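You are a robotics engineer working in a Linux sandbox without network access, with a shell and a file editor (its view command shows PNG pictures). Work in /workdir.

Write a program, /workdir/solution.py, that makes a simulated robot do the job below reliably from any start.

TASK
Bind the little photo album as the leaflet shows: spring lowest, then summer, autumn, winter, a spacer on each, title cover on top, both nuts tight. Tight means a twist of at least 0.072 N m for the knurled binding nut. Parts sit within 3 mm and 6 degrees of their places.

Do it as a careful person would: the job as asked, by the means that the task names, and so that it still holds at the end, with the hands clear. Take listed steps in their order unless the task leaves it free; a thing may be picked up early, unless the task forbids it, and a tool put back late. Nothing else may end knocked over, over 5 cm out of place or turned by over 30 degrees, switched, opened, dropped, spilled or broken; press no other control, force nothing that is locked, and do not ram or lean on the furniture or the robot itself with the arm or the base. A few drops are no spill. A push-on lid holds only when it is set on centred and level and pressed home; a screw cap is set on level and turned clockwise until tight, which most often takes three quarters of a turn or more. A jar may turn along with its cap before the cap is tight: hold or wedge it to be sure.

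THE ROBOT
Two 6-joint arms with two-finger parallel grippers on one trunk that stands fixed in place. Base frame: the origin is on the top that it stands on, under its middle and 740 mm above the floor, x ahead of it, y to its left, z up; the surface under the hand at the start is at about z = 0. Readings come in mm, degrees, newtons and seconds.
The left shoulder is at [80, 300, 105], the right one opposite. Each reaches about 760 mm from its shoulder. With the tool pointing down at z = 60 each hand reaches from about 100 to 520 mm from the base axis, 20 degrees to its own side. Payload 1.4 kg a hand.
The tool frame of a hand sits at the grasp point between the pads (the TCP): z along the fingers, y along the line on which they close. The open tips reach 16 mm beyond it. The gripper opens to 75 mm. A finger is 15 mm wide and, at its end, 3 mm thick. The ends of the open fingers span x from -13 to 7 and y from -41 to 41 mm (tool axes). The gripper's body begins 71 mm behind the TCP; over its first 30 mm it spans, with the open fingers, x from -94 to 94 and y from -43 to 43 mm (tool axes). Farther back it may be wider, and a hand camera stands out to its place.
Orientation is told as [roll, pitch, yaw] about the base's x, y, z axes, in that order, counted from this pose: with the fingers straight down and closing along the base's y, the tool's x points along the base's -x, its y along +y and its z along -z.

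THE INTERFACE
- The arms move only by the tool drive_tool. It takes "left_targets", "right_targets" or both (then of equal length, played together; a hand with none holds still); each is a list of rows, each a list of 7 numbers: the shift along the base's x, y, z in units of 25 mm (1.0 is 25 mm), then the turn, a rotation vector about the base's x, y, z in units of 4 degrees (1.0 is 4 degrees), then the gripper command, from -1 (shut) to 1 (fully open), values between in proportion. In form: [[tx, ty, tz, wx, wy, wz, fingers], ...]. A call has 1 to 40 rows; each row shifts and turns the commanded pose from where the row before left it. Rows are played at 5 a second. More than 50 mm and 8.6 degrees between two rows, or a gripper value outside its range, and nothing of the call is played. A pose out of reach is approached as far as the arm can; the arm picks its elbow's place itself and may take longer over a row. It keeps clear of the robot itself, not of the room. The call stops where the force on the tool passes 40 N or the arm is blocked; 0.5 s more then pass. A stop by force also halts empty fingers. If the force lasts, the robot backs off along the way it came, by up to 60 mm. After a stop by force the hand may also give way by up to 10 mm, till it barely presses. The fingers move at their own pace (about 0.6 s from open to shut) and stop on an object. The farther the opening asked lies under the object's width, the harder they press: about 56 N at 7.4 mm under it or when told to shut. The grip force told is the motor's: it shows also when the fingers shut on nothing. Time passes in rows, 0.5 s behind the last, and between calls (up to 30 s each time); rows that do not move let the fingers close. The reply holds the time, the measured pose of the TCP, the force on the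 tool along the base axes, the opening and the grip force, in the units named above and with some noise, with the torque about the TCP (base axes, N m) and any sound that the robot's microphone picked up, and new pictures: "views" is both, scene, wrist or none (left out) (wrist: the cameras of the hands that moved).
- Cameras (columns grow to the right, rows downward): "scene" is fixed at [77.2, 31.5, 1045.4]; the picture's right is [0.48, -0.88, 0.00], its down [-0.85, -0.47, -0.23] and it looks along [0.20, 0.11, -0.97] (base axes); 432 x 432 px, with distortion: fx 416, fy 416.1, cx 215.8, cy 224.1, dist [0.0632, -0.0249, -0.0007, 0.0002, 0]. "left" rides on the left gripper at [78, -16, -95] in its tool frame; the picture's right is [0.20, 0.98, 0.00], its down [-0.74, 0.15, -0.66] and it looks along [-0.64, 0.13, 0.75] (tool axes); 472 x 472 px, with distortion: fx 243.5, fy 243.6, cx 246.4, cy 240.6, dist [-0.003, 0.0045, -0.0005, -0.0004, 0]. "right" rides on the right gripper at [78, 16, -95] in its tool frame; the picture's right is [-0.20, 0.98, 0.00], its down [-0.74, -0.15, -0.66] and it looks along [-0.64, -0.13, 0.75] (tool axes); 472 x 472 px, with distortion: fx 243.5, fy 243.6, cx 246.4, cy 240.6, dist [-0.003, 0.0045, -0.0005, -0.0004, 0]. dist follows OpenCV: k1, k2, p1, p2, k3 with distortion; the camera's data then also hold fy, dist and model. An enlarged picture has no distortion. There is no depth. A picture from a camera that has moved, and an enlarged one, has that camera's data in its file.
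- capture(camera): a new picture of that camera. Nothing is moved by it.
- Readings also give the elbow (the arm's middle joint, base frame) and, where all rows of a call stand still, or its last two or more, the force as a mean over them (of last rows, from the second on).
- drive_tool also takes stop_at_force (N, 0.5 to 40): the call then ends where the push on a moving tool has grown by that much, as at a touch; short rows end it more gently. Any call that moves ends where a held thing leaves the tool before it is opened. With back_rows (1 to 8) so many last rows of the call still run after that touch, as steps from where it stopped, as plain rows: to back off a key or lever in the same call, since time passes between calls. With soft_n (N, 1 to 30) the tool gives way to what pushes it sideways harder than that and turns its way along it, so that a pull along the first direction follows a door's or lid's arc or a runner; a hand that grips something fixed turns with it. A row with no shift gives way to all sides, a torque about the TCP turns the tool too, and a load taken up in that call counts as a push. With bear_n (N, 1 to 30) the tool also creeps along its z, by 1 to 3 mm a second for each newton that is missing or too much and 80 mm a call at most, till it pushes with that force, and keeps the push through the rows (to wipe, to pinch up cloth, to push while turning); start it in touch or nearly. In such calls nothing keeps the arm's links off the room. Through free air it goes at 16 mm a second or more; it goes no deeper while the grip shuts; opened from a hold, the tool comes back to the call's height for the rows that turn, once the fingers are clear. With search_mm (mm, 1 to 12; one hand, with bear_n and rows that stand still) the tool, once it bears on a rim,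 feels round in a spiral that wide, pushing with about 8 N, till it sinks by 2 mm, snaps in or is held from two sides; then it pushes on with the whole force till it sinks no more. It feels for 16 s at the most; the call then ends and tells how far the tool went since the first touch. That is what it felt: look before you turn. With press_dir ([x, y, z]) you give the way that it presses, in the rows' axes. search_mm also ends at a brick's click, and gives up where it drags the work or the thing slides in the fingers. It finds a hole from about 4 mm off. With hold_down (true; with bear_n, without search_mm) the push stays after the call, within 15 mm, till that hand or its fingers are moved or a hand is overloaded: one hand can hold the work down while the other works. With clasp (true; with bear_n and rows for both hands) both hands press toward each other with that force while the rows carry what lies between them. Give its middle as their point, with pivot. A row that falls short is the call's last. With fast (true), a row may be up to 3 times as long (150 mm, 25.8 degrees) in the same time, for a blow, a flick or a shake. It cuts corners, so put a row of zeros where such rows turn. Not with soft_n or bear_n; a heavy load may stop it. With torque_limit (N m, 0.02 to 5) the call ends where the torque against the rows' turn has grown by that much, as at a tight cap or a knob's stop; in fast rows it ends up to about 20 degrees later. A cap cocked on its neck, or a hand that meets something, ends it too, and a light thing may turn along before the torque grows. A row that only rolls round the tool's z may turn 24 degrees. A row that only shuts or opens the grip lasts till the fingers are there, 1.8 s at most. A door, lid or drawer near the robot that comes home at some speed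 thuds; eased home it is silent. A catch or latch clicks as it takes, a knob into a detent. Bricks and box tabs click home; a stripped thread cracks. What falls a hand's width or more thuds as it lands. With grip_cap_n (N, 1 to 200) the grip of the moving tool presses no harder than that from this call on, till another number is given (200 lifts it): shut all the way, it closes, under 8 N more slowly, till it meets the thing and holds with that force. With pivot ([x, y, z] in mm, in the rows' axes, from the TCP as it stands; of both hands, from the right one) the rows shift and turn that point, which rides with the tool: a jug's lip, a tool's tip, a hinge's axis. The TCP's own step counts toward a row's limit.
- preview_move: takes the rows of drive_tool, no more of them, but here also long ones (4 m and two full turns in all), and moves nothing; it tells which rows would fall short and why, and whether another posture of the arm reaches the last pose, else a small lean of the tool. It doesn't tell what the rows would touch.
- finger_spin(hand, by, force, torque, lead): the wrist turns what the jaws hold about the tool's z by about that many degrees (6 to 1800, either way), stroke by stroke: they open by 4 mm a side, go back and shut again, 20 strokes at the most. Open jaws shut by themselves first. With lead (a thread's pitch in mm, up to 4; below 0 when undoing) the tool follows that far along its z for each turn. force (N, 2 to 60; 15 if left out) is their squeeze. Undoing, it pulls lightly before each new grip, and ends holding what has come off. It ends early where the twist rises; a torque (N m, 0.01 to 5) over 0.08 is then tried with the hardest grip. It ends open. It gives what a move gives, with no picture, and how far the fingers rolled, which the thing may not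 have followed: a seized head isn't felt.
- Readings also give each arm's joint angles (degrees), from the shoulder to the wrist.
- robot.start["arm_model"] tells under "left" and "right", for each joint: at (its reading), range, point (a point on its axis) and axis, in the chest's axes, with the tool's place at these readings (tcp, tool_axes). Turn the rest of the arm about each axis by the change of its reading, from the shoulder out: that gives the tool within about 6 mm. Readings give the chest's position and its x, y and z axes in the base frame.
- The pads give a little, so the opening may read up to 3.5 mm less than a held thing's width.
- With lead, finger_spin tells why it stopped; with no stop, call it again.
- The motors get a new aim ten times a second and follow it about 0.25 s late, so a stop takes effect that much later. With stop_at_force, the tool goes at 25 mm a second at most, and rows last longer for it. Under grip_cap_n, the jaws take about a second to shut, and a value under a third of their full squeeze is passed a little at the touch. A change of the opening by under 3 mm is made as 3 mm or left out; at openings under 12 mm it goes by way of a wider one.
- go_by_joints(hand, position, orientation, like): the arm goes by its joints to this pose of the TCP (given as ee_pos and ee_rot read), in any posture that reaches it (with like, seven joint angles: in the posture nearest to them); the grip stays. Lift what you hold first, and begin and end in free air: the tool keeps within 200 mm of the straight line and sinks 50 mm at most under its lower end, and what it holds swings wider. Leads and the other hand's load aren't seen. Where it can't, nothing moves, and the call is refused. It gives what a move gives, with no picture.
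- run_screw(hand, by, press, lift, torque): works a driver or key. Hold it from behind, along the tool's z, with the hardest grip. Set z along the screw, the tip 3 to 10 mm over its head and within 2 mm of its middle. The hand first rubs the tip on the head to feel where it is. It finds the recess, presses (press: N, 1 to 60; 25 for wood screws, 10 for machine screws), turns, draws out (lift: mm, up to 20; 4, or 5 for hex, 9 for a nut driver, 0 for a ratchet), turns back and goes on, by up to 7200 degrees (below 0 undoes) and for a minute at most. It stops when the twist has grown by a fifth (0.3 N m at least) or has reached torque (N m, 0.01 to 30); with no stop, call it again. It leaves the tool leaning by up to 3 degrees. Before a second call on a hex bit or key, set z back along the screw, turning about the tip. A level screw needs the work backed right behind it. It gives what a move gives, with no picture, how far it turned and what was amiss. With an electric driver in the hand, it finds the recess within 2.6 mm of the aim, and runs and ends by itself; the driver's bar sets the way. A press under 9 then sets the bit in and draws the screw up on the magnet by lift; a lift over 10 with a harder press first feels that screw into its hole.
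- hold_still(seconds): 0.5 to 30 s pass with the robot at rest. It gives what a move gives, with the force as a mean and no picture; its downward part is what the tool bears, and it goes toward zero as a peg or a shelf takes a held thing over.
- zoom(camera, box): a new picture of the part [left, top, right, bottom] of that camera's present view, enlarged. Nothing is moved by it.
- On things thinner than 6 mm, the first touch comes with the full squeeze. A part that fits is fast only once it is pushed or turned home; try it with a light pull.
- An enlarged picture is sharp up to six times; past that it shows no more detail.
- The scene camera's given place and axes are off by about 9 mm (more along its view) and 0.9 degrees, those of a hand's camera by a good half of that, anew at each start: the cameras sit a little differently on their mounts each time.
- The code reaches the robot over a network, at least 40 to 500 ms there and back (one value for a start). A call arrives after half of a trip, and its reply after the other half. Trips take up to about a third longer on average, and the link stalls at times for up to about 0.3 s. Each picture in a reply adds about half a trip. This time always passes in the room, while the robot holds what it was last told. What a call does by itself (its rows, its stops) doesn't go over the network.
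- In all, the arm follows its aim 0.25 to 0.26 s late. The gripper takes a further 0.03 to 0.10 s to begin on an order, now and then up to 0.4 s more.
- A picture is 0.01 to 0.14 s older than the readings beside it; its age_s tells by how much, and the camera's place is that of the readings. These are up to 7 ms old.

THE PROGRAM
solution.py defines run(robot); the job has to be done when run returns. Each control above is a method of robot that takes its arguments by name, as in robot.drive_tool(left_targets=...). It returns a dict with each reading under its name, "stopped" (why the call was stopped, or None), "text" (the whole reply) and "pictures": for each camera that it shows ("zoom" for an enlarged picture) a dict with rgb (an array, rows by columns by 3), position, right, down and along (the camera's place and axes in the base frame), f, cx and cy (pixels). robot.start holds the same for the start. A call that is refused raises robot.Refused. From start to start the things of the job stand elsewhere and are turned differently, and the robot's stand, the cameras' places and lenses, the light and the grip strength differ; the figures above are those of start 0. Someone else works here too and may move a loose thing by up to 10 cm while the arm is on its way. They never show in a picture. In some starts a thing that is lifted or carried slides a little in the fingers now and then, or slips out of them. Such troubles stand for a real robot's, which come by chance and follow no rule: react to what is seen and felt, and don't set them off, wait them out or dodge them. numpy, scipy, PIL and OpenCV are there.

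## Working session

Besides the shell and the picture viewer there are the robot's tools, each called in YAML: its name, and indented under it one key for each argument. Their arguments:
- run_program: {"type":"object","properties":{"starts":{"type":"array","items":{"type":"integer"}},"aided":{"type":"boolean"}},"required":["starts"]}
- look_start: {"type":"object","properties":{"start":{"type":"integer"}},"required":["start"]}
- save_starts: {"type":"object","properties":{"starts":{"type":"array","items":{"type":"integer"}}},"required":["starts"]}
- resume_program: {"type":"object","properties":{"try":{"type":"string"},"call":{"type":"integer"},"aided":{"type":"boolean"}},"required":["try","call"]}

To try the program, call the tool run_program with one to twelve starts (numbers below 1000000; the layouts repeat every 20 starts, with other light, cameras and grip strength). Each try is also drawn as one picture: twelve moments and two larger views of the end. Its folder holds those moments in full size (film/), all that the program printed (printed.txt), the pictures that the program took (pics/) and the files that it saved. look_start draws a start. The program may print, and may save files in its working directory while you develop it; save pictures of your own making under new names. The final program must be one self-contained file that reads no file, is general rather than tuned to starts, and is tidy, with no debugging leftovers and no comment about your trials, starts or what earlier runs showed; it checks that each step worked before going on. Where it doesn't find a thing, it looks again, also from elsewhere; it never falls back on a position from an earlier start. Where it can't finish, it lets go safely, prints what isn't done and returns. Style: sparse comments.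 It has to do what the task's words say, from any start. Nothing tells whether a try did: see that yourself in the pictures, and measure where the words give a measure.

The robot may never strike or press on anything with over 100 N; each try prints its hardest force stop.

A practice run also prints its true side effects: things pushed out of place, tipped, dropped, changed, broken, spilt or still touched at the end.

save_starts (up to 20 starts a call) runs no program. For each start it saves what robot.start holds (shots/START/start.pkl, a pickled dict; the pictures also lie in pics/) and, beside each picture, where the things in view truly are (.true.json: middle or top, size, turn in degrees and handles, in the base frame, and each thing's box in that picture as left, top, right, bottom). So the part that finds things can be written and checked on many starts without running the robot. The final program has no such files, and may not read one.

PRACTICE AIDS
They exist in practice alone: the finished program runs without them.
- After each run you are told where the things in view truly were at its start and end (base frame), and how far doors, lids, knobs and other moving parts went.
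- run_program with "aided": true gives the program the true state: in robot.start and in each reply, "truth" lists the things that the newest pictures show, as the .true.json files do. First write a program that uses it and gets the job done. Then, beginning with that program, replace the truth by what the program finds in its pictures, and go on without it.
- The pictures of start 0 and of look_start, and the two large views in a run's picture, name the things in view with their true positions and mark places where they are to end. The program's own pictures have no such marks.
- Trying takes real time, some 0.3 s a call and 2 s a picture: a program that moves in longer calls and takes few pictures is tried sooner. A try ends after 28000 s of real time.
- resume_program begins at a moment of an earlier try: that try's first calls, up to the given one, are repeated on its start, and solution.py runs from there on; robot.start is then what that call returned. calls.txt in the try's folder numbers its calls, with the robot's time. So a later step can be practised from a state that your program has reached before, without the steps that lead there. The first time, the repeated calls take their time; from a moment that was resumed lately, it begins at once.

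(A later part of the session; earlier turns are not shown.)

```bash
cd /workdir; ls; wc -l src/*.py; cat build.sh; cat src/h_stack.py
```

```text
__pycache__
build.sh
dev
m1.png
m2.png
mont.py
pics
runs
shots
solution.py
src
start0
   123 src/a_head.py
   167 src/b_view.py
    68 src/c_jig.py
   114 src/d_parts.py
   131 src/e_nuts.py
   272 src/f_arm.py
   244 src/g_cell.py
   196 src/h_stack.py
   357 src/i_nuts.py
    52 src/j_run.py
    75 src/t_base.py
    30 src/t_dev.py
    46 src/t_exp2.py
    15 src/t_exp3.py
    44 src/t_nutdata.py
    32 src/t_run.py
    90 src/t_stage1.py
    15 src/x_nut.py
    38 src/x_nut2.py
    18 src/x_prev.py
  2127 total
#!/bin/bash
# build.sh dev [try call] | final
cd /workdir/src
python3 - "$@" <<'P'
import sys,glob,re
text='\n\n\n'.join(open(f).read().strip('\n') for f in sorted(glob.glob('[a-j]_*.py')))+'\n'
lines=text.split('\n')
if sys.argv[1]=='final':
    text='\n'.join(l.replace('  #F','') for l in lines if not l.endswith('#D')).replace('say(','print(')
    text=re.sub(r'\n{4,}','\n\n\n',text); text=re.sub(r'\n{3}(?=# A part)','\n\n',text)
else:
    text='\n'.join(l for l in lines if not l.endswith('#F'))
    if len(sys.argv)>3: text=text.replace('RESUME = None',f'RESUME = ("{sys.argv[2]}", {sys.argv[3]})')
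open('../solution.py','w').write(text)
P
python3 -m py_compile ../solution.py
PART_GRIP_N = 18
ON_REST = np.array([5, 5, 4, 1.5, 1.5, 4])
IN_HAND = np.array([2, 4, 3, 6, 3, 3])
ON_POSTS = np.array([1, 1, 4, 1, 1, 1.5])


class Stacker(Cell):
    """Puts the pages, spacers and the cover on the posts."""

    def seat(self, layer):
        """The layer's pose in the jig's frame."""
        return frame((0, 0, COVER_Z + sum(THICK[kind] for kind in ORDER[:layer + 1])))

    def plan_grip(self, kind, part, layer):
        """The arm and the tool's pose on the part that reach both its place and the posts."""
        options = []
        for arm, yaw, lean, back in itertools.product(self.arms, (-90, 90), (0, 8, 15, 22, 30, -8, -15, -22),
                                                      (0,) if kind == "spacer" else (0, 20, 40, 60)):
            cost = 0.25 * abs(lean) + 0.3 * back
            if options and cost - 12 > min(options)[0]:
                continue
            grip = frame((0, -back, -THICK[kind] / 2), hand(yaw, lean)) @ frame((0, 0, 3.5))
            margin = self.ease(arm, [part @ grip, self.jig @ self.seat(layer) @ grip])
            if margin > 3:
                options.append((cost - min(margin, 12), len(options), arm, grip))
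                options[-1] += ((yaw, lean, back, margin),)  #D
        if not options:
            raise Failed(f"the {kind} is out of reach")
        print("plan", kind, min(options)[2].side, min(options)[4])  #D
        return min(options)[2:4]

    def refit(self, view, kind, part):
        pose, share = fit_part(view, kind, part, ON_REST, 5)
        print("   refit", view.n, view.info, six_of(inv(part) @ pose))  #D
        if share > 0.65:
            return pose
        for pose in self.scan(view, kind, part[:3, 3], 110, part[2, 3]):
            if apart(pose, part) < 20:
                flipped = kind == "spacer" and abs(wrap(yaw_of(pose) - yaw_of(part))) > 90
                return pose @ level((0, 0, 0), 180 * flipped)
        raise Lost(part)

    def pick(self, arm, kind, part, grip):
        """Takes the part by its long edges; gives its pose in the tool's frame."""
        arm.grip = 0.9
        self.travel(arm, up(part @ grip, 35))
        part = self.refit(arm.look(), kind, part)
        arm.move(up(part @ grip, 10), 8)
        for _ in range(4):
            part = self.refit(arm.look(part[:3, 3], between=True), kind, part)
            error = six_of(inv(part) @ arm.tool() @ inv(grip))
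            print("   grip error", error)  #D
            if (np.abs(error) < [1.5, 2, 0.9, 2, 1.5, 1.5]).all():
                break
            if np.linalg.norm(error[:2]) > 4:
                arm.settle(up(part @ grip, 10), 2)
            arm.settle(part @ grip, 0.9)
        if not arm.grasp(2 * HALF_WIDTH, PART_GRIP_N):
            raise Lost(part)
        arm.source = arm.tool()
        held = inv(arm.source) @ part
        arm.move(up(arm.source, 25), 6)
        return self.in_hand(arm, kind, held)

    def in_hand(self, arm, kind, held, holes=True):
        view = arm.look((arm.tool() @ held)[:3, 3], between=True)
        for error_mm in (2, 5, 9):
            pose, share = fit_part(view, kind, view.tool @ held, IN_HAND * error_mm / 4, error_mm, holes)
            print("   in hand", view.n, view.info, six_of(inv(view.tool @ held) @ pose))  #D
            if share > 0.65:
                return inv(view.tool) @ pose
        raise Lost(view.tool)

    def track_jig(self, view, jig):
        """The jig's pose as this picture shows it, free of the arm's errors."""
        for reaches in ((3, 2, 1.5), (8, 5, 3, 2, 1.5), (20, 12, 8, 5, 3, 2, 1.5)):
            seen = fit_jig(view, jig, reaches)
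            print("   jig", view.n, getattr(view, "info", None), None if seen is None else six_of(inv(jig) @ seen))  #D
            if seen is not None:
                return seen
        raise Lost(view.tool)

    def observe(self, arm, kind, held, jig):
        holes = (inv(jig) @ arm.tool() @ held)[2, 3] > POST_Z + THICK[kind] + 0.5
        held, view = self.in_hand(arm, kind, held, bool(holes)), arm.look()
        view.hide(apply(view.tool @ held, corners(kind, 2)))
        jig = self.track_jig(view, jig)
        offset = six_of(inv(jig) @ view.tool @ held)
        print("   offset", offset, arm.read("force"))  #D
        return held, jig, offset

    def thread(self, arm, kind, held, layer):
        """Brings the holes over the posts and lowers the part on them."""
        jig, touch, tilt = self.jig, POST_Z + THICK[kind], np.zeros(2)

        def goal(z):
            return jig @ shift([0, 0, z, *np.clip(tilt, -1.5, 1.5), 0]) @ inv(held)

        self.travel(arm, goal(touch + 16))
        hovers = 0
        for _ in range(30):
            held, jig, offset = self.observe(arm, kind, held, jig)
            gap, tilt = offset[2] - touch, offset[3:5]
            miss = np.linalg.norm(offset[:2]) + abs(offset[5]) * 0.3
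            if gap < -2.5 and miss < 2:
                break
            if gap < 1.5:
                arm.plumb(arm.tool()[:3, 3], 4.5 - gap)
                hovers = 0
            elif gap > 6.5 or miss > 1 + 0.15 * hovers:
                arm.settle(goal(touch + 4), 0.7, 4)
                hovers += 1
            else:
                arm.land(goal(touch + 4)[:3, 3], 4.3, 4, 8.5)
        else:
            raise Lost(arm.tool())
        tips = apply(inv(held), [[6, 0, 0], [-6, 0, 0]])[:, 2].min()
        low = self.seat(layer)[2, 3] + max(0, -tips - THICK[kind]) + 0.5
        for _ in range(4):
            z = (inv(jig) @ arm.tool() @ held)[2, 3]
            if z < low + 1.2:
                break
            arm.nudge(goal(max(low, z - 14)), 0.9)
        arm.fingers(68)
        arm.move(up(arm.tool(), POST_Z + 12 - arm.tool()[2, 3]), 8)

    def on_posts(self, arm, layer):
        """The layer's pose on the jig if the posts are seen to pass through it, else None."""
        kind, seat = ORDER[layer], self.seat(layer)
        try:
            jig = self.track_jig(arm.look(), self.jig)
        except Lost:
            return None
        view = arm.look((jig @ seat)[:3, 3])
        for lift in (0, 5, 10, 16):
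            if seat[2, 3] + lift < POST_Z:
                pose, share = fit_part(view, kind, jig @ up(seat, lift), ON_POSTS * (3 if lift else 1), 3, False)
                offset = six_of(inv(jig @ seat) @ pose)
                print("   seated", view.n, view.info, offset)  #D
                if share > 0.7 and np.linalg.norm(offset[:2]) < 2.5 and abs(offset[5]) < 3.5 and offset[2] > -1.5:
                    return inv(jig) @ pose
        return None

    def press(self, arm, point, slide):
        """Pushes lightly on a point of the jig's frame with the shut fingers, and slides them along its x."""
        tools = [self.jig @ frame(point, hand(yaw)) @ frame((4, 0, 0)) for yaw in (0, 30, -30, 60, -60)]
        tool = max(tools, key=lambda tool: self.ease(arm, [tool]))
        self.travel(arm, up(tool, POST_Z + 20 - tool[2, 3]))
        arm.fingers(0)
        arm.settle(up(tool, 6), 1.5)
        lag = arm.land(tool[:3, 3], 0, 4)
        way = np.r_[self.jig[:3, 0] * slide / 8, 0, 0, 0]
        arm.drive([way] * 8 + [0 * way] * 2 + [-0.3 * way] * 4 + [[0, 0, lag / 2, 0, 0, 0]] * 2)
        arm.move(up(arm.tool(), POST_Z + 20 - tool[2, 3]), 8)
        arm.fingers(68)

    def is_home(self, arm, layer, above, along=0.0, play=2.5):
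        """Checks that the layer lies on the stack, from elsewhere if need be, and presses it down if it is high."""
        others = self.vantages(arm, apply(self.jig, (0, along / 2, 25)), 190, (0, 60, -60))[:2]
        for pose in [None] * above + others:
            if pose is not None:
                self.travel(arm, pose)
            for presses in range(3):
                seen = self.on_posts(arm, layer)
                if seen is None:
                    break
                point = apply(seen, (0, along, 0))
                print("   height", point[2] - self.seat(layer)[2, 3])  #D
                if point[2] < self.seat(layer)[2, 3] + play + (presses == 2):
                    return True
                self.press(arm, point, (max(0, -point[0]) + 6 + 2 * presses) * (along < 0))
                if pose is not None:
                    self.travel(arm, pose)
        return False

    def stack(self, layer):
        kind, near, arm, carried = ORDER[layer], None, None, False
        for _ in range(7):
            try:
                if carried and self.is_home(arm, layer, False):
                    return
                part = self.locate(kind, set(ORDER[layer:]), near)
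                self.forget(kind, part)
                if kind == "spacer" and abs(wrap(yaw_of(part) - yaw_of(self.jig))) > 90:
                    part = part @ level((0, 0, 0), 180)
                arm, grip = self.plan_grip(kind, part, layer)
                held = self.pick(arm, kind, part, grip)
                carried = True
                self.thread(arm, kind, held, layer)
                if self.is_home(arm, layer, True):
                    return
                raise Lost(self.jig)
            except Lost as lost:
                print("LOST", kind, lost.near)  #D
                near = self.recover(lost)
        raise Failed(f"the {kind} could not be put on")
```

```bash
cd /workdir; cat src/a_head.py src/f_arm.py
```

```text
"""Binds the photo album: pages, spacers and cover onto the posts, then both nuts.

The hand cameras measure everything. The jig's board gives their true poses, which calibrate
the arms; parts are found by colour and fitted by their edges, before and after each step.
Lengths are in mm and angles in degrees.
"""
import functools
import itertools
import pickle  #D

import cv2
import numpy as np
from scipy.optimize import least_squares
from scipy.spatial.transform import Rotation

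np.set_printoptions(precision=2, suppress=True, linewidth=200)  #D
class Log:  #D
    n, recent, out = 0, [], None  #D
    def __len__(self): return self.n  #D
    def append(self, view):  #D
        self.n += 1; self.recent.append(view); self.flush(4)  #D
    def flush(self, keep):  #D
        self.out = self.out or open("log.pkl", "wb")  #D
        while len(self.recent) > keep:  #D
            d = dict(self.recent.pop(0).__dict__)  #D
            for k in ("rgb", "clear"): d[k] = cv2.imencode(".png", d[k].astype(np.uint8), [cv2.IMWRITE_PNG_COMPRESSION, 1])[1]  #D
            pickle.dump(d, self.out); self.out.flush()  #D
LOG = Log()  #D
TRACE = open("trace.txt", "w", buffering=1) if __name__ != "lib" else None  #D
say = print  #D
def print(*a): say(*a, file=TRACE)  #D

# A part's frame lies between its holes on its top face, with y toward the bound end.
# The jig's frame lies between the posts at table height, with the same axes.
HALF_WIDTH, MARGIN = 28.0, 12.0
THICK = {"spring": 1.7, "summer": 1.7, "autumn": 1.7, "winter": 1.7, "spacer": 3.0, "title": 3.0}
PAGE_LENGTH, HOLE_X, HOLE_R = 150.0, 19.0, 3.0
MAT_Z, COVER_Z, REST_Z, POST_Z = 9.0, 12.0, 17.0, 42.0
NUT_R, NUT_H, FACE_R, BORE_R = 7.0, 12.0, 6.67, 2.85
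ORDER = ["spring", "spacer", "summer", "spacer", "autumn", "spacer", "winter", "spacer", "title"]
POSTS = [np.array([x, 0.0, 0.0]) for x in (HOLE_X, -HOLE_X)]
OPEN = 75.0


class Failed(Exception):
    """The job cannot go on."""


class Lost(Exception):
    """A step went wrong and has to be begun anew; near is where to look for the thing."""

    def __init__(self, near):
        super().__init__(f"a step went wrong near {np.round(near[:3, 3])}")
        self.near = near[:3, 3]


def turn(vector):
    return cv2.Rodrigues(np.radians(np.asarray(vector, float)))[0]


def turn_of(R):
    w = np.array([R[2, 1] - R[1, 2], R[0, 2] - R[2, 0], R[1, 0] - R[0, 1]]) / 2
    sin, cos = np.linalg.norm(w), (R[0, 0] + R[1, 1] + R[2, 2] - 1) / 2
    if cos < -0.9:
        return Rotation.from_matrix(R[:3, :3]).as_rotvec(degrees=True)
    return w * np.degrees(np.arctan2(sin, cos)) / max(sin, 1e-12)


def frame(place=(0, 0, 0), R=np.eye(3)):
    T = np.eye(4)
    T[:3, :3], T[:3, 3] = R, place
    return T


def shift(six):
    return frame(six[:3], turn(six[3:6]))


def six_of(T):
    return np.r_[T[:3, 3], turn_of(T)]


def inv(T):
    return frame(-T[:3, :3].T @ T[:3, 3], T[:3, :3].T)


def apply(T, points):
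    return np.asarray(points, float) @ T[:3, :3].T + T[:3, 3]


def up(T, dz):
    return frame((0, 0, dz)) @ T


def level(place, yaw):
    return frame(place, turn((0, 0, yaw)))


def yaw_of(T):
    return np.degrees(np.arctan2(-T[0, 1], T[1, 1]))


def tilt_of(T):
    return np.degrees(np.arccos(np.clip(T[2, 2], -1, 1)))


def wrap(angle):
    return (angle + 180) % 360 - 180


def unit(v):
    return np.asarray(v, float) / (np.linalg.norm(v, axis=-1, keepdims=True) + 1e-12)


def apart(A, B):
    return np.linalg.norm(A[:3, 3] - B[:3, 3])


def hand(yaw, lean=0.0):
    """Tool axes with the fingers down; a positive lean lowers the camera's side."""
    return turn((0, 0, yaw)) @ turn((0, -lean, 0)) @ np.diag([-1.0, 1.0, -1.0])


# The tool frame here lies between the very ends of the fingers.
TIP = np.array([0.0, 0.0, 16.0])
TIP_CORNER = np.array([5.5, 1.8, -1.0])
FINGER = np.array([[7.5, -1, 1.5], [-7, -1, 1.5], [7.5, 4, 1.5], [-7, 4, 1.5], [9, -1, -70], [-45, -1, -70],
                   [9, 36, -70], [-45, 36, -70]], float)
CALIBRATION_SLACK = np.array([7, 7, 7, 0.7, 0.7, 0.7, 1, 1, 1, 3, 3, 3, 10, 10, 6, 0.7, 0.7, 3])


class Arm:
    """An arm's joints, calibration and moves. Poses are true ones, in the table's frame."""

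    def __init__(self, robot, side):
        self.robot, self.side, self.reading = robot, side, robot.start
        model = robot.start["arm_model"][side]
        used = np.linalg.norm(model["axis"], axis=1) > 0.5
        chest = frame(robot.start["chest position"], np.array(robot.start["chest axes"], float).T)
        self.q0, self.limits = np.array(model["at"])[used], np.array(model["range"])[used]
        self.pivots = apply(chest, np.array(model["point"])[used])
        self.axes = unit(np.array(model["axis"])[used] @ chest[:3, :3].T)
        self.tcp0 = chest @ frame(model["tcp"], Rotation.from_matrix(np.array(model["tool_axes"]).T).as_matrix())
        self.used, self.base = used, self.pivots[0] * [1, 1, 0]
        first = View(robot.start["pictures"][side])
        self.lens, self.size = np.r_[first.f, first.c], first.rgb.shape[0]
        self.mount = inv(self.tcp()) @ first.pose
        self.tips = inv(self.mount) @ frame(TIP)
        self.errors, self.sightings = np.zeros(18), []
        self.grip, self.load, self.source, self.stop = 1.0, None, None, ""
        self.take(robot.start)

    def read(self, name):
        return np.array(self.reading[f"{self.side}_{name}"], float)

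    def tcp(self):
        R = Rotation.from_euler("xyz", self.read("ee_rot"), degrees=True).as_matrix()
        return frame(self.read("ee_pos"), R @ hand(0))

    def chain(self, q):
        R, t, pivots, axes = np.eye(3), np.zeros(3), [], []
        for pivot, axis, angle in zip(self.pivots, self.axes, q - self.q0):
            pivots.append(R @ pivot + t)
            axes.append(R @ axis)
            Q = turn(axis * angle)
            R, t = R @ Q, t + R @ (pivot - Q @ pivot)
        return frame(t, R) @ self.tcp0, np.array(pivots), np.array(axes)

    def joints_for(self, tcp, q):
        for _ in range(25):
            at, pivots, axes = self.chain(q)
            error = np.r_[tcp[:3, 3] - at[:3, 3], 200 * np.radians(turn_of(tcp @ inv(at)))]
            if np.linalg.norm(error) < 0.02:
                return q
            J = np.r_[np.cross(axes, at[:3, 3] - pivots).T, 200 * axes.T]
            step = np.degrees(np.linalg.solve(J.T @ J + 25 * np.eye(6), J.T @ error))
            q = q + step * min(1, 25 / np.abs(step).max())
        return None

    def joints(self, tcp):
        rough = self.read("joint angles")[self.used]
        q = self.joints_for(tcp, rough)
        return rough if q is None else q

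    def take(self, reading):
        self.reading = reading
        self.q = self.joints(self.tcp())

    def footing(self, errors):
        return frame(self.base) @ shift(errors[12:]) @ frame(-self.base)

    def camera_at(self, q, errors):
        return self.footing(errors) @ self.chain(q + errors[6:12])[0] @ shift(errors[:6]) @ self.mount

    def tool(self, q=None):
        return self.camera_at(self.q if q is None else q, self.errors) @ self.tips

    def azimuth(self, point):
        return np.degrees(np.arctan2(point[1] - self.base[1], point[0] - self.base[0]))

    def solve(self, tool, near=None):
        """Joint readings that put the tool there and their margin to the limits."""
        e = self.errors
        tcp = inv(self.footing(e)) @ tool @ inv(shift(e[:6]) @ self.mount @ self.tips)
        if near is None:
            sign, azimuth = np.sign(self.axes[0, 2]), self.azimuth(tool[:3, 3])
            near = np.array([sign * azimuth, 25, 85, 60, 90, -sign * wrap(yaw_of(tool) - azimuth)])
        q = self.joints_for(tcp, near + e[6:12])
        if q is None:
            return None, -99.0
        q = q - e[6:12]
        return q, min((q - self.limits[:, 0]).min(), (self.limits[:, 1] - q).min())

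    def bulk(self, q):
        """Spheres (x, y, z, radius) round the camera, the gripper's body and the wrist."""
        tool = self.tool(q)
        body = apply(tool, [[-72, 0, -107], [-20, 62, -95], [-20, -62, -95], inv(self.tips)[:3, 3]])
        wrist = apply(self.footing(self.errors), self.chain(q + self.errors[6:12])[1][3:5])
        return np.c_[np.r_[body, wrist], [25, 22, 22, 24, 42, 42]]

    def calibrate(self):
        """Fits mount, joint and base errors to all true camera poses that were measured."""
        def misfit(errors):
            gaps = [six_of(inv(self.camera_at(q, errors)) @ true) for q, true in self.sightings]
            return np.r_[(np.array(gaps) / [0.8, 0.8, 0.8, 0.15, 0.15, 0.15]).ravel(), errors / CALIBRATION_SLACK]
        self.errors = least_squares(misfit, self.errors, loss="soft_l1", f_scale=2, x_scale=CALIBRATION_SLACK,
                                    max_nfev=15).x

    def look(self, point=None, zoom=2.0, between=False):
        """A picture of the hand's camera, enlarged round a point. The fingers hide nothing between them."""
        if point is None:
            view = View(self.robot.capture(camera=self.side)["pictures"][self.side])
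        else:
            local = apply(inv(self.tool() @ inv(self.tips)), point)
            half = int(self.size / zoom / 2)
            u, v = np.clip(local[:2] / max(local[2], 1) * self.lens[:2] + self.lens[2:], half, self.size - half)
            box = [int(u) - half, int(v) - half, int(u) + half, int(v) + half]
            view = View(self.robot.zoom(camera=self.side, box=box)["pictures"]["zoom"])
            view.zoom = view.f[0] / self.lens[0]
        view.q = self.q = self.joints(view.pose @ inv(self.mount))
        view.pose = self.camera_at(view.q, self.errors)
        view.tool = view.pose @ self.tips
        half_gap = self.read("grip_width") / 2
        for side in () if between else (1, -1):
            view.hide(apply(view.tool, (FINGER + [0, half_gap, 0]) * [1, side, 1]))
        view.hide(apply(view.tool, list(itertools.product((34, -90), (-80, 80), (-86, -95)))))
        view.side, view.n, view.width = self.side, len(LOG), 2 * half_gap  #D
        LOG.append(view)  #D
        return view

    def measure_tips(self, views):
        """Places the fingertips in the camera's frame from pictures with the fingers open."""
        view = views[-1]
        lights = [v.rgb.mean(2) + 1.5 * np.maximum(v.rgb[..., 2] - 1.15 * v.rgb[..., 0], 0) for v in views]
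        light = cv2.GaussianBlur(np.max(lights, 0), (0, 0), 0.7)
        half_gap = self.read("grip_width") / 2
        corners = np.array([TIP_CORNER + [0, half_gap, 0]] * 2) * [[1, -1, 1], [1, 1, 1]]
        expected, marks = view.pixels(apply(view.pose @ self.tips, corners)), []
        for u, v in expected.astype(int):
            reach = int(40 * view.zoom)
            top, left = max(v - reach, 0), max(u - reach, 0)
            patch = cv2.resize(light[top:v + reach, left:u + reach], None, fx=4, fy=4, interpolation=cv2.INTER_CUBIC)
            dark, bright = np.percentile(patch[-8:], 8), np.percentile(patch, 60)
            count, labels, stats, _ = cv2.connectedComponentsWithStats(np.uint8(patch < dark + 0.3 * (bright - dark)))
            fingers = [k for k in range(1, count) if stats[k, 1] + stats[k, 3] == len(patch) and stats[k, 1] > 0]
            if not fingers or bright < 1.5 * dark:
                return False
            rows, columns = np.nonzero(labels == max(fingers, key=lambda k: stats[k, 3]))
            end = rows <= rows.min() + 3 * view.zoom
            marks.append([left + (columns[end].mean() + 0.5) / 4 - 0.5, top + rows.min() / 4 - 0.5])
        fit = least_squares(lambda d: (view.pixels(apply(view.pose @ self.tips, corners + d)) - marks).ravel(),
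                            np.zeros(3))
        print("tips", self.side, fit.x, fit.fun, np.array(marks).ravel())  #D
        if np.abs(fit.fun).max() > 1.8 * view.zoom or np.linalg.norm(fit.x) > 25:
            return False
        self.tips = self.tips @ frame(fit.x)
        return True

    def drive(self, steps, **options):
        rows = [[*(np.asarray(s[:3]) / 25).tolist(), *(np.asarray(s[3:]) / 4).tolist(), self.grip] for s in steps]
        for k in range(0, len(rows), 40):
            self.take(self.robot.drive_tool(**{f"{self.side}_targets": rows[k:k + 40]}, **options))
            self.stop = self.reading["stopped"] or ""
            if self.stop:
                print("stopped", self.stop, self.read("grip_width"))  #D
                self.take(self.robot.hold_still(seconds=1))
            if self.load and self.read("grip_width") < 0.6 * self.load:
                self.load = None
                raise Lost(self.tool())
            if self.stop:
                return False
        return True

    def fingers(self, width):
        self.grip, self.load = float(np.clip(2 * width / OPEN - 1, -1, 1)), None
        self.drive([np.zeros(6)] * 3)

    def grasp(self, width, force):
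        """Shuts the fingers and tells whether they hold something of that width."""
        self.grip = -1.0
        self.drive([np.zeros(6)] * 3, grip_cap_n=force)
        print("   width", self.read("grip_width"), self.read("grip_force"))  #D
        if -4 < self.read("grip_width") - width < 2:
            self.load = width
        return self.load is not None

    def route(self, goal):
        """Joint readings along a straight way, or along a swing of the joints where there is none."""
        q, start = self.q, self.tool()
        span, twist = goal[:3, 3] - start[:3, 3], turn_of(goal @ inv(start))
        short = np.linalg.norm(span) < 60 and np.linalg.norm(twist) < 20
        end, margin = self.solve(goal, q if short else None)
        if margin < 0:
            print("UNREACHABLE", goal[:3, 3])  #D
            raise Lost(goal)
        n = 2 + int(np.linalg.norm(span) / 25 + np.linalg.norm(twist) / 8)
        way = [q]
        for s in np.arange(1, n + 1) / n:
            step, margin = self.solve(frame(start[:3, 3] + s * span, turn(s * twist) @ start[:3, :3]), way[-1])
            if margin < 0:
                break
            way.append(step)
        return np.array(way if np.abs(way[-1] - end).max() < 1 and len(way) > n else [q, end])

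    def move(self, goal, pace=28.0, **options):
        """One eased move of at most pace mm a row; it ends a few millimetres off, as the joints stick."""
        way = self.route(goal)
        knots = np.linspace(0, 1, len(way))
        for n in itertools.count(1):
            ease = (1 - np.cos(np.linspace(0, np.pi, n + 1))) / 2
            tcps = [self.chain(q)[0] for q in np.array([np.interp(ease, knots, j) for j in way.T]).T]
            steps = np.array([np.r_[b[:3, 3] - a[:3, 3], turn_of(b @ inv(a))] for a, b in zip(tcps, tcps[1:])])
            if (np.linalg.norm(steps.reshape(n, 2, 3), axis=2) <= [pace, min(8, 0.3 * pace + 2)]).all():
                return self.drive(np.r_[steps, np.zeros((2, 6))], **options)

    def twist(self, place, yaw, press=0.0, axes=np.eye(3), **options):
        """Turns the upright tool about a place to that yaw from the arm's own direction, pressing by some mm."""
        start = wrap(yaw_of(self.tool()) - self.azimuth(place))
        first, q, tcps = self.tool(), self.q, [self.chain(self.q)[0]]
        n = 2 + int(abs(yaw - start) / 6.5)
        lean = turn_of(first[:3, :3] @ (axes @ hand(self.azimuth(place) + start)).T)
        for s in np.arange(1, n + 1) / n:
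            rest = max(0.0, 1 - 4 * s)
            R = turn(rest * lean) @ axes @ hand(self.azimuth(place) + start + s * (yaw - start))
            q, margin = self.solve(frame(place + rest * (first[:3, 3] - place), R), q)
            if margin < 0:
                break
            tcps.append(self.chain(q)[0])
        steps = [np.r_[b[:3, 3] - a[:3, 3], turn_of(b @ inv(a))] for a, b in zip(tcps, tcps[1:])]
        down = np.array([0, 0, -press, 0, 0, 0])
        return self.drive([down, *steps, 0 * down, -0.85 * down, 0 * down], **options)

    def step(self, place, dz):
        """A short step up or down that steers back toward the upright through a place."""
        aside = 0 if place is None else np.clip(0.9 * (place - self.tool()[:3, 3])[:2], -0.8, 0.8)
        self.drive([[*np.zeros(2) + aside, dz, 0, 0, 0], np.zeros(6), np.zeros(6)])
        print("      step", dz, self.tool()[:3, 3], self.read("force"))  #D

    def plumb(self, place, height):
        """Rises by that height, keeping over the place."""
        for _ in range(int(height / 2) + 8):
            if self.tool()[2, 3] > place[2] + height - 1:
                break
            self.step(place, 2.5)

    def land(self, place, gap, force, most=26):
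        """Sinks, steering through the gap under the place, till it pushes with about that force; gives its lag."""
        top, idle, depth, lag = self.tool()[2, 3], self.read("force")[2], 0.0, 0.0
        while depth < 26 and self.tool()[2, 3] > place[2] - most:
            free = self.tool()[2, 3] > place[2] - gap and depth < 10
            depth += 1.25 if free else 2
            self.step(place if free else None, -1.25 if free else -2)
            lag = depth - (top - self.tool()[2, 3])
            if lag > 6 + force or lag > 4 and self.read("force")[2] - idle > force - 1:
                break
        return lag

    def nudge(self, goal, gain=0.8, **options):
        """Part of the way to a pose close by; turns too small to matter are left out."""
        at = self.tool()
        twist = turn_of(goal @ inv(at))
        twist *= np.clip(np.linalg.norm(twist) / 0.6, 0.3, 1)
        return self.move(frame(at[:3, 3] + gain * (goal - at)[:3, 3], turn(gain * twist) @ at[:3, :3]), 4, **options)

    def settle(self, goal, tolerance=1.0, tries=5):
        for _ in range(tries):
            at = self.tool()
            print("      settle", six_of(inv(level(goal[:3, 3], 0)) @ at)[:3], turn_of(at @ inv(goal)))  #D
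            if apart(at, goal) < tolerance and np.linalg.norm(turn_of(goal @ inv(at))) < tolerance:
                return True
            if self.read("force") @ unit((at - goal)[:3, 3]) > 8:
                print("      blocked", self.read("force"))  #D
                break
            self.nudge(goal)
        return False
```

```bash
cd /workdir; cat src/b_view.py src/c_jig.py src/d_parts.py
```

```text
class View:
    """One picture with its lens and its camera's pose."""

    def __init__(self, picture):
        self.rgb = picture["rgb"].astype(np.float32)
        self.f = np.array([picture["f"], picture.get("fy", picture["f"])], float)
        self.c = np.array([picture["cx"], picture["cy"]], float)
        self.dist = np.array(picture.get("dist", np.zeros(5)), float)
        axes = np.array([picture["right"], picture["down"], picture["along"]], float).T
        self.pose = frame(picture["position"], Rotation.from_matrix(axes).as_matrix())
        self.clear = np.ones(self.rgb.shape[:2], np.float32)
        self.zoom = 1.0

    def pixels(self, points):
        local = apply(inv(self.pose), points)
        x = local[..., :2] / np.maximum(local[..., 2:], 1e-3)
        r2 = np.minimum((x * x).sum(-1, keepdims=True), 3)
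        k1, k2, p1, p2 = self.dist[:4]
        tangential = 2 * x[..., :1] * x[..., 1:] * [p1, p2] + (r2 + 2 * x * x) * [p2, p1]
        return np.clip((x * (1 + k1 * r2 + k2 * r2 * r2) + tangential) * self.f + self.c, -5e3, 5e3)

    def ray(self, pixel):
        return self.pose[:3, :3] @ unit(np.r_[(np.asarray(pixel) - self.c) / self.f, 1])

    def at(self, uv, image=None):
        image = self.rgb if image is None else image
        flat = uv.reshape(-1, uv.shape[-2], 2).astype(np.float32)
        values = cv2.remap(image, flat[..., 0], flat[..., 1], cv2.INTER_LINEAR)
        return values.reshape(uv.shape[:-1] + image.shape[2:])

    def sees(self, uv):
        return self.at(uv, self.clear) > 0.99

    def hide(self, points):
        uv = self.pixels(points).astype(np.int32)
        cv2.fillConvexPoly(self.clear, cv2.convexHull(uv), 0.0)

    def from_above(self, centre, half, step):
        """The level plane through centre as a square picture; rows go along x, columns along y."""
        ticks = np.arange(-half, half + step / 2, step)
        x, y = np.meshgrid(ticks, ticks, indexing="ij")
        points = np.stack([x, y, 0 * x], -1) + centre
        uv = self.pixels(points)
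        steep = unit(self.pose[:3, 3] - points)[..., 2] > 0.33
        return points, self.at(uv), self.sees(uv) & steep


def tint(rgb):
    """Red and blue against green, as logarithms, which shade hardly changes."""
    logs = np.log(rgb + 6.0)
    return logs[..., [0, 2]] - logs[..., 1:2]


def is_blue(rgb):
    return rgb[..., 2] - rgb[..., 0] > 0.08 * (rgb[..., 2] + rgb[..., 0] + 10)


def is_wood(rgb):
    r, g, b = np.moveaxis(rgb, -1, 0)
    return (r - b > 0.06 * (r + b + 10)) & (r > 45) & (g > 0.55 * r)


def best_matches(points, patches, yaws, count):
    """Level poses where the patches (map, weight, x0, x1, y0, y1) add up best."""
    step = points[1, 0, 0] - points[0, 0, 0]
    reach = int(max(np.hypot(max(map(abs, p[2:4])), max(map(abs, p[4:6]))) for p in patches) / step) + 1
    ticks = np.arange(-reach, reach + 1) * step
    offsets = np.stack(np.meshgrid(ticks, ticks, indexing="ij"), -1)
    maps = {id(p[0]): p[0].astype(np.float32) for p in patches}
    scores = []
    for yaw in yaws:
        x, y = np.moveaxis(offsets @ turn((0, 0, yaw))[:2, :2], -1, 0)
        kernels = {key: np.zeros(x.shape, np.float32) for key in maps}
        for image, weight, x0, x1, y0, y1 in patches:
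            inside = (x >= x0) & (x <= x1) & (y >= y0) & (y <= y1)
            kernels[id(image)] += inside * (weight / max(inside.sum(), 1))
        scores.append(sum(cv2.filter2D(maps[key], -1, kernels[key], borderType=cv2.BORDER_CONSTANT)
                          for key in maps))
    scores, found = np.array(scores), []
    for _ in range(count):
        k, i, j = np.unravel_index(scores.argmax(), scores.shape)
        found.append((scores[k, i, j], level(points[i, j], yaws[k])))
        near = np.linalg.norm(points - points[i, j], axis=-1) < 14
        scores[np.abs(wrap(np.array(yaws) - yaws[k]))[:, None, None] * near < np.where(near, 35, -1)] = -9
    return found


class Outline:
    """Points on a thing's edges, each with the edge's direction, the outward one and a kind."""

    def __init__(self):
        self.points, self.along, self.out = np.zeros((3, 0, 3))
        self.kind = np.zeros(0, int)

    def add(self, kind, points, along, out):
        self.points = np.r_[self.points, points]
        self.along = np.r_[self.along, np.broadcast_to(along, points.shape)]
        self.out = np.r_[self.out, np.broadcast_to(out, points.shape)]
        self.kind = np.r_[self.kind, [kind] * len(points)]

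    def line(self, kind, a, b, out, step):
        a, span = np.array(a, float), np.subtract(b, a)
        n = max(2, int(np.linalg.norm(span) / step))
        self.add(kind, a + (np.arange(n)[:, None] + 0.5) / n * span, unit(span), out)

    def circle(self, kind, centre, radius, sign, n):
        angles = np.arange(n) * 2 * np.pi / n
        radial = np.c_[np.cos(angles), np.sin(angles), np.zeros(n)]
        self.add(kind, centre + radius * radial, np.cross([0, 0, 1], radial), sign * radial)

    def project(self, view, pose, drop=0.0):
        """Points lowered by drop, their pixels, outward normals, and pixels per mm across and along."""
        points = self.points - np.outer(drop, [0, 0, 1])
        uv, on, off = (view.pixels(apply(pose, points + 0.1 * d)) for d in (0, self.along, self.out))
        normal = unit((on - uv)[:, ::-1] * [-1, 1])
        across = 10 * (normal * (off - uv)).sum(1)
        return points, uv, normal * np.sign(across)[:, None], np.abs(across), 10 * np.linalg.norm(on - uv, axis=1)

    def slant(self, view, pose):
        """How far each line of sight runs sideways as it sinks by 1 mm."""
        sight = self.points - apply(inv(pose), view.pose[:3, 3])
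        return sight / np.maximum(-sight[:, 2:], 1) * [1, 1, 0]


PAD = 14


def profiles(view, uv, normal, reach, spread):
    """Colours across each edge at half-pixel steps, averaged a little along it."""
    t = np.arange(-int(2 * reach) - PAD, int(2 * reach) + PAD + 1) / 2
    line = uv[:, None] + t[:, None] * normal[:, None]
    side = (normal[:, ::-1] * [1, -1] * np.reshape(spread, (-1, 1)))[:, None]
    return t, sum(view.at(line + k * side) for k in range(-2, 3)) / 5, view.sees(line)


def ahead(values, pixels):
    return np.roll(values, -int(2 * pixels), 1)


def peaks(t, score, strength):
    """The best place on each profile, refined to the middle of the strength there."""
    index = score[:, PAD:-PAD].argmax(1) + PAD
    rows, window = np.arange(len(index))[:, None], np.arange(-3, 4)
    best = score[rows[:, 0], index]
    index += strength[rows, index[:, None] + window[1:-1]].argmax(1) - 2
    w = strength[rows, index[:, None] + window]
    w = np.maximum(w - 0.4 * w.max(1, keepdims=True), 0)
    return t[index] + 0.5 * (w * window).sum(1) / (w.sum(1) + 1e-9), best


def adjust(view, pose, points, marks, normal, scale, prior, slack, glow):
    """Moves the pose till its points lie on the marks. Bright edges may all look a little too wide."""
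    bias = 0.0
    for _ in range(5):
        uv = view.pixels(apply(pose, points))
        error = ((marks - uv) * normal).sum(1) - bias * glow
        moves = [((view.pixels(apply(pose @ shift(d), points)) - uv) * normal).sum(1) * 100
                 for d in np.eye(6) / 100]
        J = np.c_[np.array(moves).T, glow]
        weighted = J * ((1 + (error / scale) ** 2) ** -2 / scale ** 2)[:, None]
        stiff = 1 / np.r_[slack, 0.2] ** 2
        pull = np.r_[six_of(inv(pose) @ prior), -bias]
        step = np.linalg.solve(weighted.T @ J + np.diag(stiff), weighted.T @ error + stiff * pull)
        pose, bias = pose @ shift(step), bias + step[6]
    return pose, error


BORDER, BLOCK, GRID = range(3)


def jig_outline():
    o, top = Outline(), MAT_Z + 2.55
    for x, inward in ((-76, 1), (156, -1)):
        o.line(BORDER, (x, -175, MAT_Z), (x, 49, MAT_Z), (inward, 0, 0), 4)
    for y, inward in ((-184, 1), (58, -1)):
        o.line(BORDER, (-67, y, MAT_Z), (147, y, MAT_Z), (0, inward, 0), 4)
    for s in (1, -1):
        o.line(BLOCK, (-14, s * 83.3 - 63, top), (14, s * 83.3 - 63, top), (0, s, 0), 2)
        for y, end in itertools.product((-8, -118), (1, -1)):
            o.line(BLOCK, (s * 36.3, y, top), (s * 36.3, y + end * 8.5, top), (s, 0, 0), 2)
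            o.line(BLOCK, (s * 30.5, y + end * 9.9, top), (s * 35, y + end * 9.9, top), (0, end, 0), 1.5)
    for x in range(-70, 151, 10):
        o.line(GRID, (x, -178, MAT_Z), (x, 52, MAT_Z), (1, 0, 0), 10)
    for y in range(-178, 53, 10):
        o.line(GRID, (-70, y, MAT_Z), (150, y, MAT_Z), (0, 1, 0), 10)
    return o


JIG = jig_outline()


def fit_jig(view, guess, reaches):
    """The jig's pose from the mat's border, the wooden blocks and at last the grid, or None."""
    pose, grid = guess, JIG.kind == GRID
    mat_side = (JIG.kind == BORDER) & ((JIG.slant(view, pose) * JIG.out).sum(1) > 0)
    for reach in reaches:
        points, uv, normal, across, along = JIG.project(view, pose, 1.5 * mat_side)
        t, rgb, free = profiles(view, uv, normal, reach, np.where(grid, along, 1))
        light, blue = rgb[..., 0] + rgb[..., 1], is_blue(rgb)
        fall = ahead(light, -1) - ahead(light, 1)
        edge = fall / (ahead(light, -3) + 10) * (ahead(is_wood(rgb), -2) & ahead(blue, 3.5))
        ridge = (light - (ahead(light, 2) + ahead(light, -2)) / 2) / (light + 10)
        on_mat = ahead(blue, 2.5) & ahead(blue, -2.5) & (across > 0.65)[:, None] & (reach <= 2)
        score = np.where(grid[:, None], 6 * ridge * on_mat, edge) * (ahead(free, -3) & ahead(free, 3))
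        offset, best = peaks(t, score, np.where(grid[:, None], ridge, fall))
        ok = best > 0.15
        if ok.sum() < 30:
            return None
        marks = uv + offset[:, None] * normal
        pose, error = adjust(view, pose, points[ok], marks[ok], normal[ok], max(reach / 2.5, 0.6),
                             guess, np.array([1, 1, 1, 0.2, 0.2, 0.2]) * max(reaches) / 3, ~grid[ok])
    good = np.abs(error) < 0.6
    lines = [int((good & grid[ok] & (JIG.out[ok, k] != 0)).sum()) for k in (0, 1)]
    edges = [int((good & ~grid[ok] & (JIG.out[ok, k] != 0)).sum()) for k in (0, 1)]
    view.info = (lines, edges, round(float(good.mean()), 2), round(float(np.median(np.abs(error))), 2))  #D
    view.marks = marks[ok][good]  #D
    anchored = min(edges) >= 10 or sum(edges) >= 15 and apart(pose, guess) < 4
    return pose if min(lines) >= 25 and anchored and good.mean() > 0.7 else None


def find_jig(view):
    points, rgb, seen = view.from_above(np.r_[view.pose[:2, 3], MAT_Z], 480, 5)
    blue = (2.0 * is_blue(rgb) - 1) * seen
    patches = [(blue, 1, 42, 80, -175, 50), (blue, 1, -70, -42, -175, 50), (blue, -1.5, -24, 24, -130, 5),
               (blue, 0.4, -40, 40, 25, 52), (blue, 0.4, -40, 40, -178, -150), (blue, -0.6, -100, -82, -175, 50),
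               (blue, -0.4, -70, 150, 64, 80), (blue, -0.4, -70, 150, -206, -190),
               (blue, -0.4, 162, 180, -175, 50)]
    for score, guess in best_matches(points, patches, np.arange(-36, 37, 6), 2):
        pose = fit_jig(view, up(guess, -MAT_Z), (30, 20, 12, 8, 5, 3, 2, 1.5)) if score > 3 else None
        print("jig match", round(float(score), 2), guess[:3, 3], yaw_of(guess), getattr(view, "info", None))  #D
        if pose is not None:
            return pose
    return None


TINTS = {"spring": (-0.24, -0.52), "summer": (0.18, -0.95), "autumn": (0.45, -0.63), "winter": (-0.22, 0.14),
         "title": (0.72, -0.1), "spacer": (0.08, -0.2)}
RIM, HOLE = range(2)


def coloured(rgb, kind):
    gaps = ((tint(rgb)[..., None, :] - np.array(list(TINTS.values()))) ** 2).sum(-1)
    return gaps.argmin(-1) == list(TINTS).index(kind)


def far_end(kind):
    return -MARGIN if kind == "spacer" else MARGIN - PAGE_LENGTH


def corners(kind, grow=0.0):
    x, ys = HALF_WIDTH + grow, (far_end(kind) - grow, MARGIN + grow)
    return np.array(list(itertools.product((-x, x), ys, (3, -THICK[kind]))))


def part_outline(kind):
    o, end = Outline(), far_end(kind)
    for s in (1, -1):
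        o.line(RIM, (s * HALF_WIDTH, MARGIN - 2, 0), (s * HALF_WIDTH, max(end + 2, -40), 0), (s, 0, 0), 1.5)
        if end < -40:
            o.line(RIM, (s * HALF_WIDTH, -40, 0), (s * HALF_WIDTH, end + 2, 0), (s, 0, 0), 4)
        o.circle(HOLE, (s * HOLE_X, 0, 0), HOLE_R, -1, 16)
    o.line(RIM, (-26, MARGIN, 0), (26, MARGIN, 0), (0, 1, 0), 2)
    if kind in ("spacer", "title"):
        o.line(RIM, (-26, end, 0), (26, end, 0), (0, -1, 0), 2 if kind == "spacer" else 4)
    return o


OUTLINES = {kind: part_outline(kind) for kind in TINTS}


def trace_part(view, kind, pose, prior, slack, reach_mm, holes):
    """Fits the silhouette. Side faces may be as bright as the top or as dark as the ground."""
    o = OUTLINES[kind]
    scale, near = view.f[0] / apart(view.pose, pose), max(1, round(view.zoom * 1.2) / 2)
    slant = THICK[kind] * o.slant(view, pose)
    walled = (slant * o.out).sum(1) < 0
    other_rim = -HOLE_R * o.out + np.where(walled[:, None], -slant, slant)
    open_ = (o.kind == RIM) | (np.linalg.norm(other_rim, axis=1) < HOLE_R - 0.3)
    wanted = (o.kind == RIM) | holes
    for reach in np.geomspace(max(reach_mm * scale, 1.5 * near), 1.5 * near, 4):
        found = []
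        for crease in (False, True):
            points, uv, normal, across, along = o.project(view, pose, THICK[kind] * walled * (not crease))
            wall = across * np.abs((slant * o.out).sum(1))
            t, rgb, free = profiles(view, uv, normal, reach, np.where(o.kind == HOLE, 0.2, 0.4) * along)
            logs, own = np.log(rgb + 12), coloured(rgb, kind)
            step = ahead(logs, -near) - ahead(logs, near)
            score = np.minimum(np.linalg.norm(step, axis=2), 0.5) * (1 - 0.15 * np.abs(t) / reach)
            score *= ahead(own, -near - 0.5) & ahead(free, -near - 1) & ahead(free, near + 1)
            alike = ahead(own, near + 0.5) & (np.ptp(step, axis=2) < 0.22)
            score *= np.where(alike, (step[..., 1] > 0) | (kind == "spacer"), not crease)
            offset, best = peaks(t, score, np.linalg.norm(ahead(rgb * rgb, -near) - ahead(rgb * rgb, near), axis=2))
            valid = (walled & (wall > reach + near) | ~walled & ~open_) if crease else open_
            noise = max(reach / 2.5, 0.4 * near) + 0.4 * walled * np.minimum(wall, 2 * reach) * (wall < 2 * reach)
            rows, at = np.arange(len(uv)), np.searchsorted(t, offset)
            inner, outer = rgb[rows, at - 4], rgb[rows, at + 4]
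            glow = near * np.sign(inner.sum(1) - outer.sum(1))
            noise *= np.where(np.maximum(inner, outer)[:, 1] > 250, 2.5, 1)
            found.append((valid & wanted & (best > 0.12), points, uv + offset[:, None] * normal, normal, noise, glow))
        ok, points, marks, normal, noise, glow = (np.concatenate(column) for column in zip(*found))
        if ok.sum() < 25:
            return prior, 0.0
        pose, error = adjust(view, pose, points[ok], marks[ok], normal[ok], noise[ok], prior, slack, glow[ok])
    good = np.zeros(len(ok))
    good[ok] = np.exp(-(error / (1.5 * noise[ok] + 0.1 * scale)) ** 4)
    view.pmarks, view.bad = marks[good > 0.5], marks[ok & (good <= 0.5)]  #D
    good = good.reshape(2, -1).max(0) * open_
    shown = free[:, PAD - 4:4 - PAD].all(1) & open_
    groups = [(o.kind == RIM) & (o.out[:, k] != 0) for k in (0, 1)] + [o.kind == HOLE] * holes
    shares = [min(1, good[group].sum() / max((shown & group).sum(), 8)) for group in groups]
    view.info = np.round(shares, 2).tolist(), round(float(np.median(np.abs(error))), 2)  #D
    return pose, float(np.prod(shares) ** (1 / len(shares)))


def fit_part(view, kind, guess, slack, error_mm=3.0, holes=True):
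    """A part's pose near the guess, and the share of its edges that fit there."""
    best = guess, -1.0
    starts = [(0, 0, 0)] + [np.array(d) * error_mm for d in ((0, 0.6, 0), (0, -0.6, 0), (0, 0, 0.6), (0, 0, -0.6),
                                                             (0, 1.2, 0), (0, -1.2, 0))]
    for k, start in enumerate(starts):
        fit = trace_part(view, kind, guess @ frame(start), guess, slack, error_mm / (2 if k else 1), holes)
        if fit[1] > best[1]:
            best, kept = fit, dict(view.__dict__)  #D
            best = fit
        if best[1] > 0.9 or best[1] < 0.25 and k >= 2:
            break
    view.__dict__.update(kept)  #D
    view.calls = getattr(view, "calls", []) + [(kind, guess, slack, error_mm, holes, best)]  #D
    return best


def spot_parts(view, kind, centre, half):
    """Rough poses of parts of this kind round the centre, best first."""
    points, rgb, seen = view.from_above(centre, half, 1.5)
    own, pale = ((2.0 * coloured(rgb, name) - 1) * seen for name in (kind, "spacer"))
    light = np.log(rgb.mean(2) + 10)
    closed = cv2.morphologyEx(light, cv2.MORPH_CLOSE, np.ones((7, 7), np.uint8))
    dark = np.clip(2 * (closed - light), 0, 1) * seen
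    patches = [(dark, 0.8, x - 1.8, x + 1.8, -1.8, 1.8) for x in (-HOLE_X, HOLE_X)]
    patches += [(dark, -1, -13, 13, -8, 8), (own, 1, -26, 26, -10, 10)]
    if kind == "spacer":
        patches += [(own, -0.25, -26, 26, y, y + 5) for y in (16, -21)]
        patches += [(own, -0.15, x, x + 5, -10, 10) for x in (32, -37)]
    elif kind == "title":
        patches += [(own, 0.4, -25, 25, -40, -14), (pale, 0.4, -14, 14, -66, -50)]
    else:
        patches += [(own, 0.2, x, x + 12, -58, -14) for x in (12, -24)] + [(pale, 0.4, -6, 6, -56, -22)]
    found = best_matches(points, patches, np.arange(-180, 180, 6) if kind != "spacer" else np.arange(-90, 90, 6), 6)
    return [(score, pose) for score, pose in found if score > 1.8]
```

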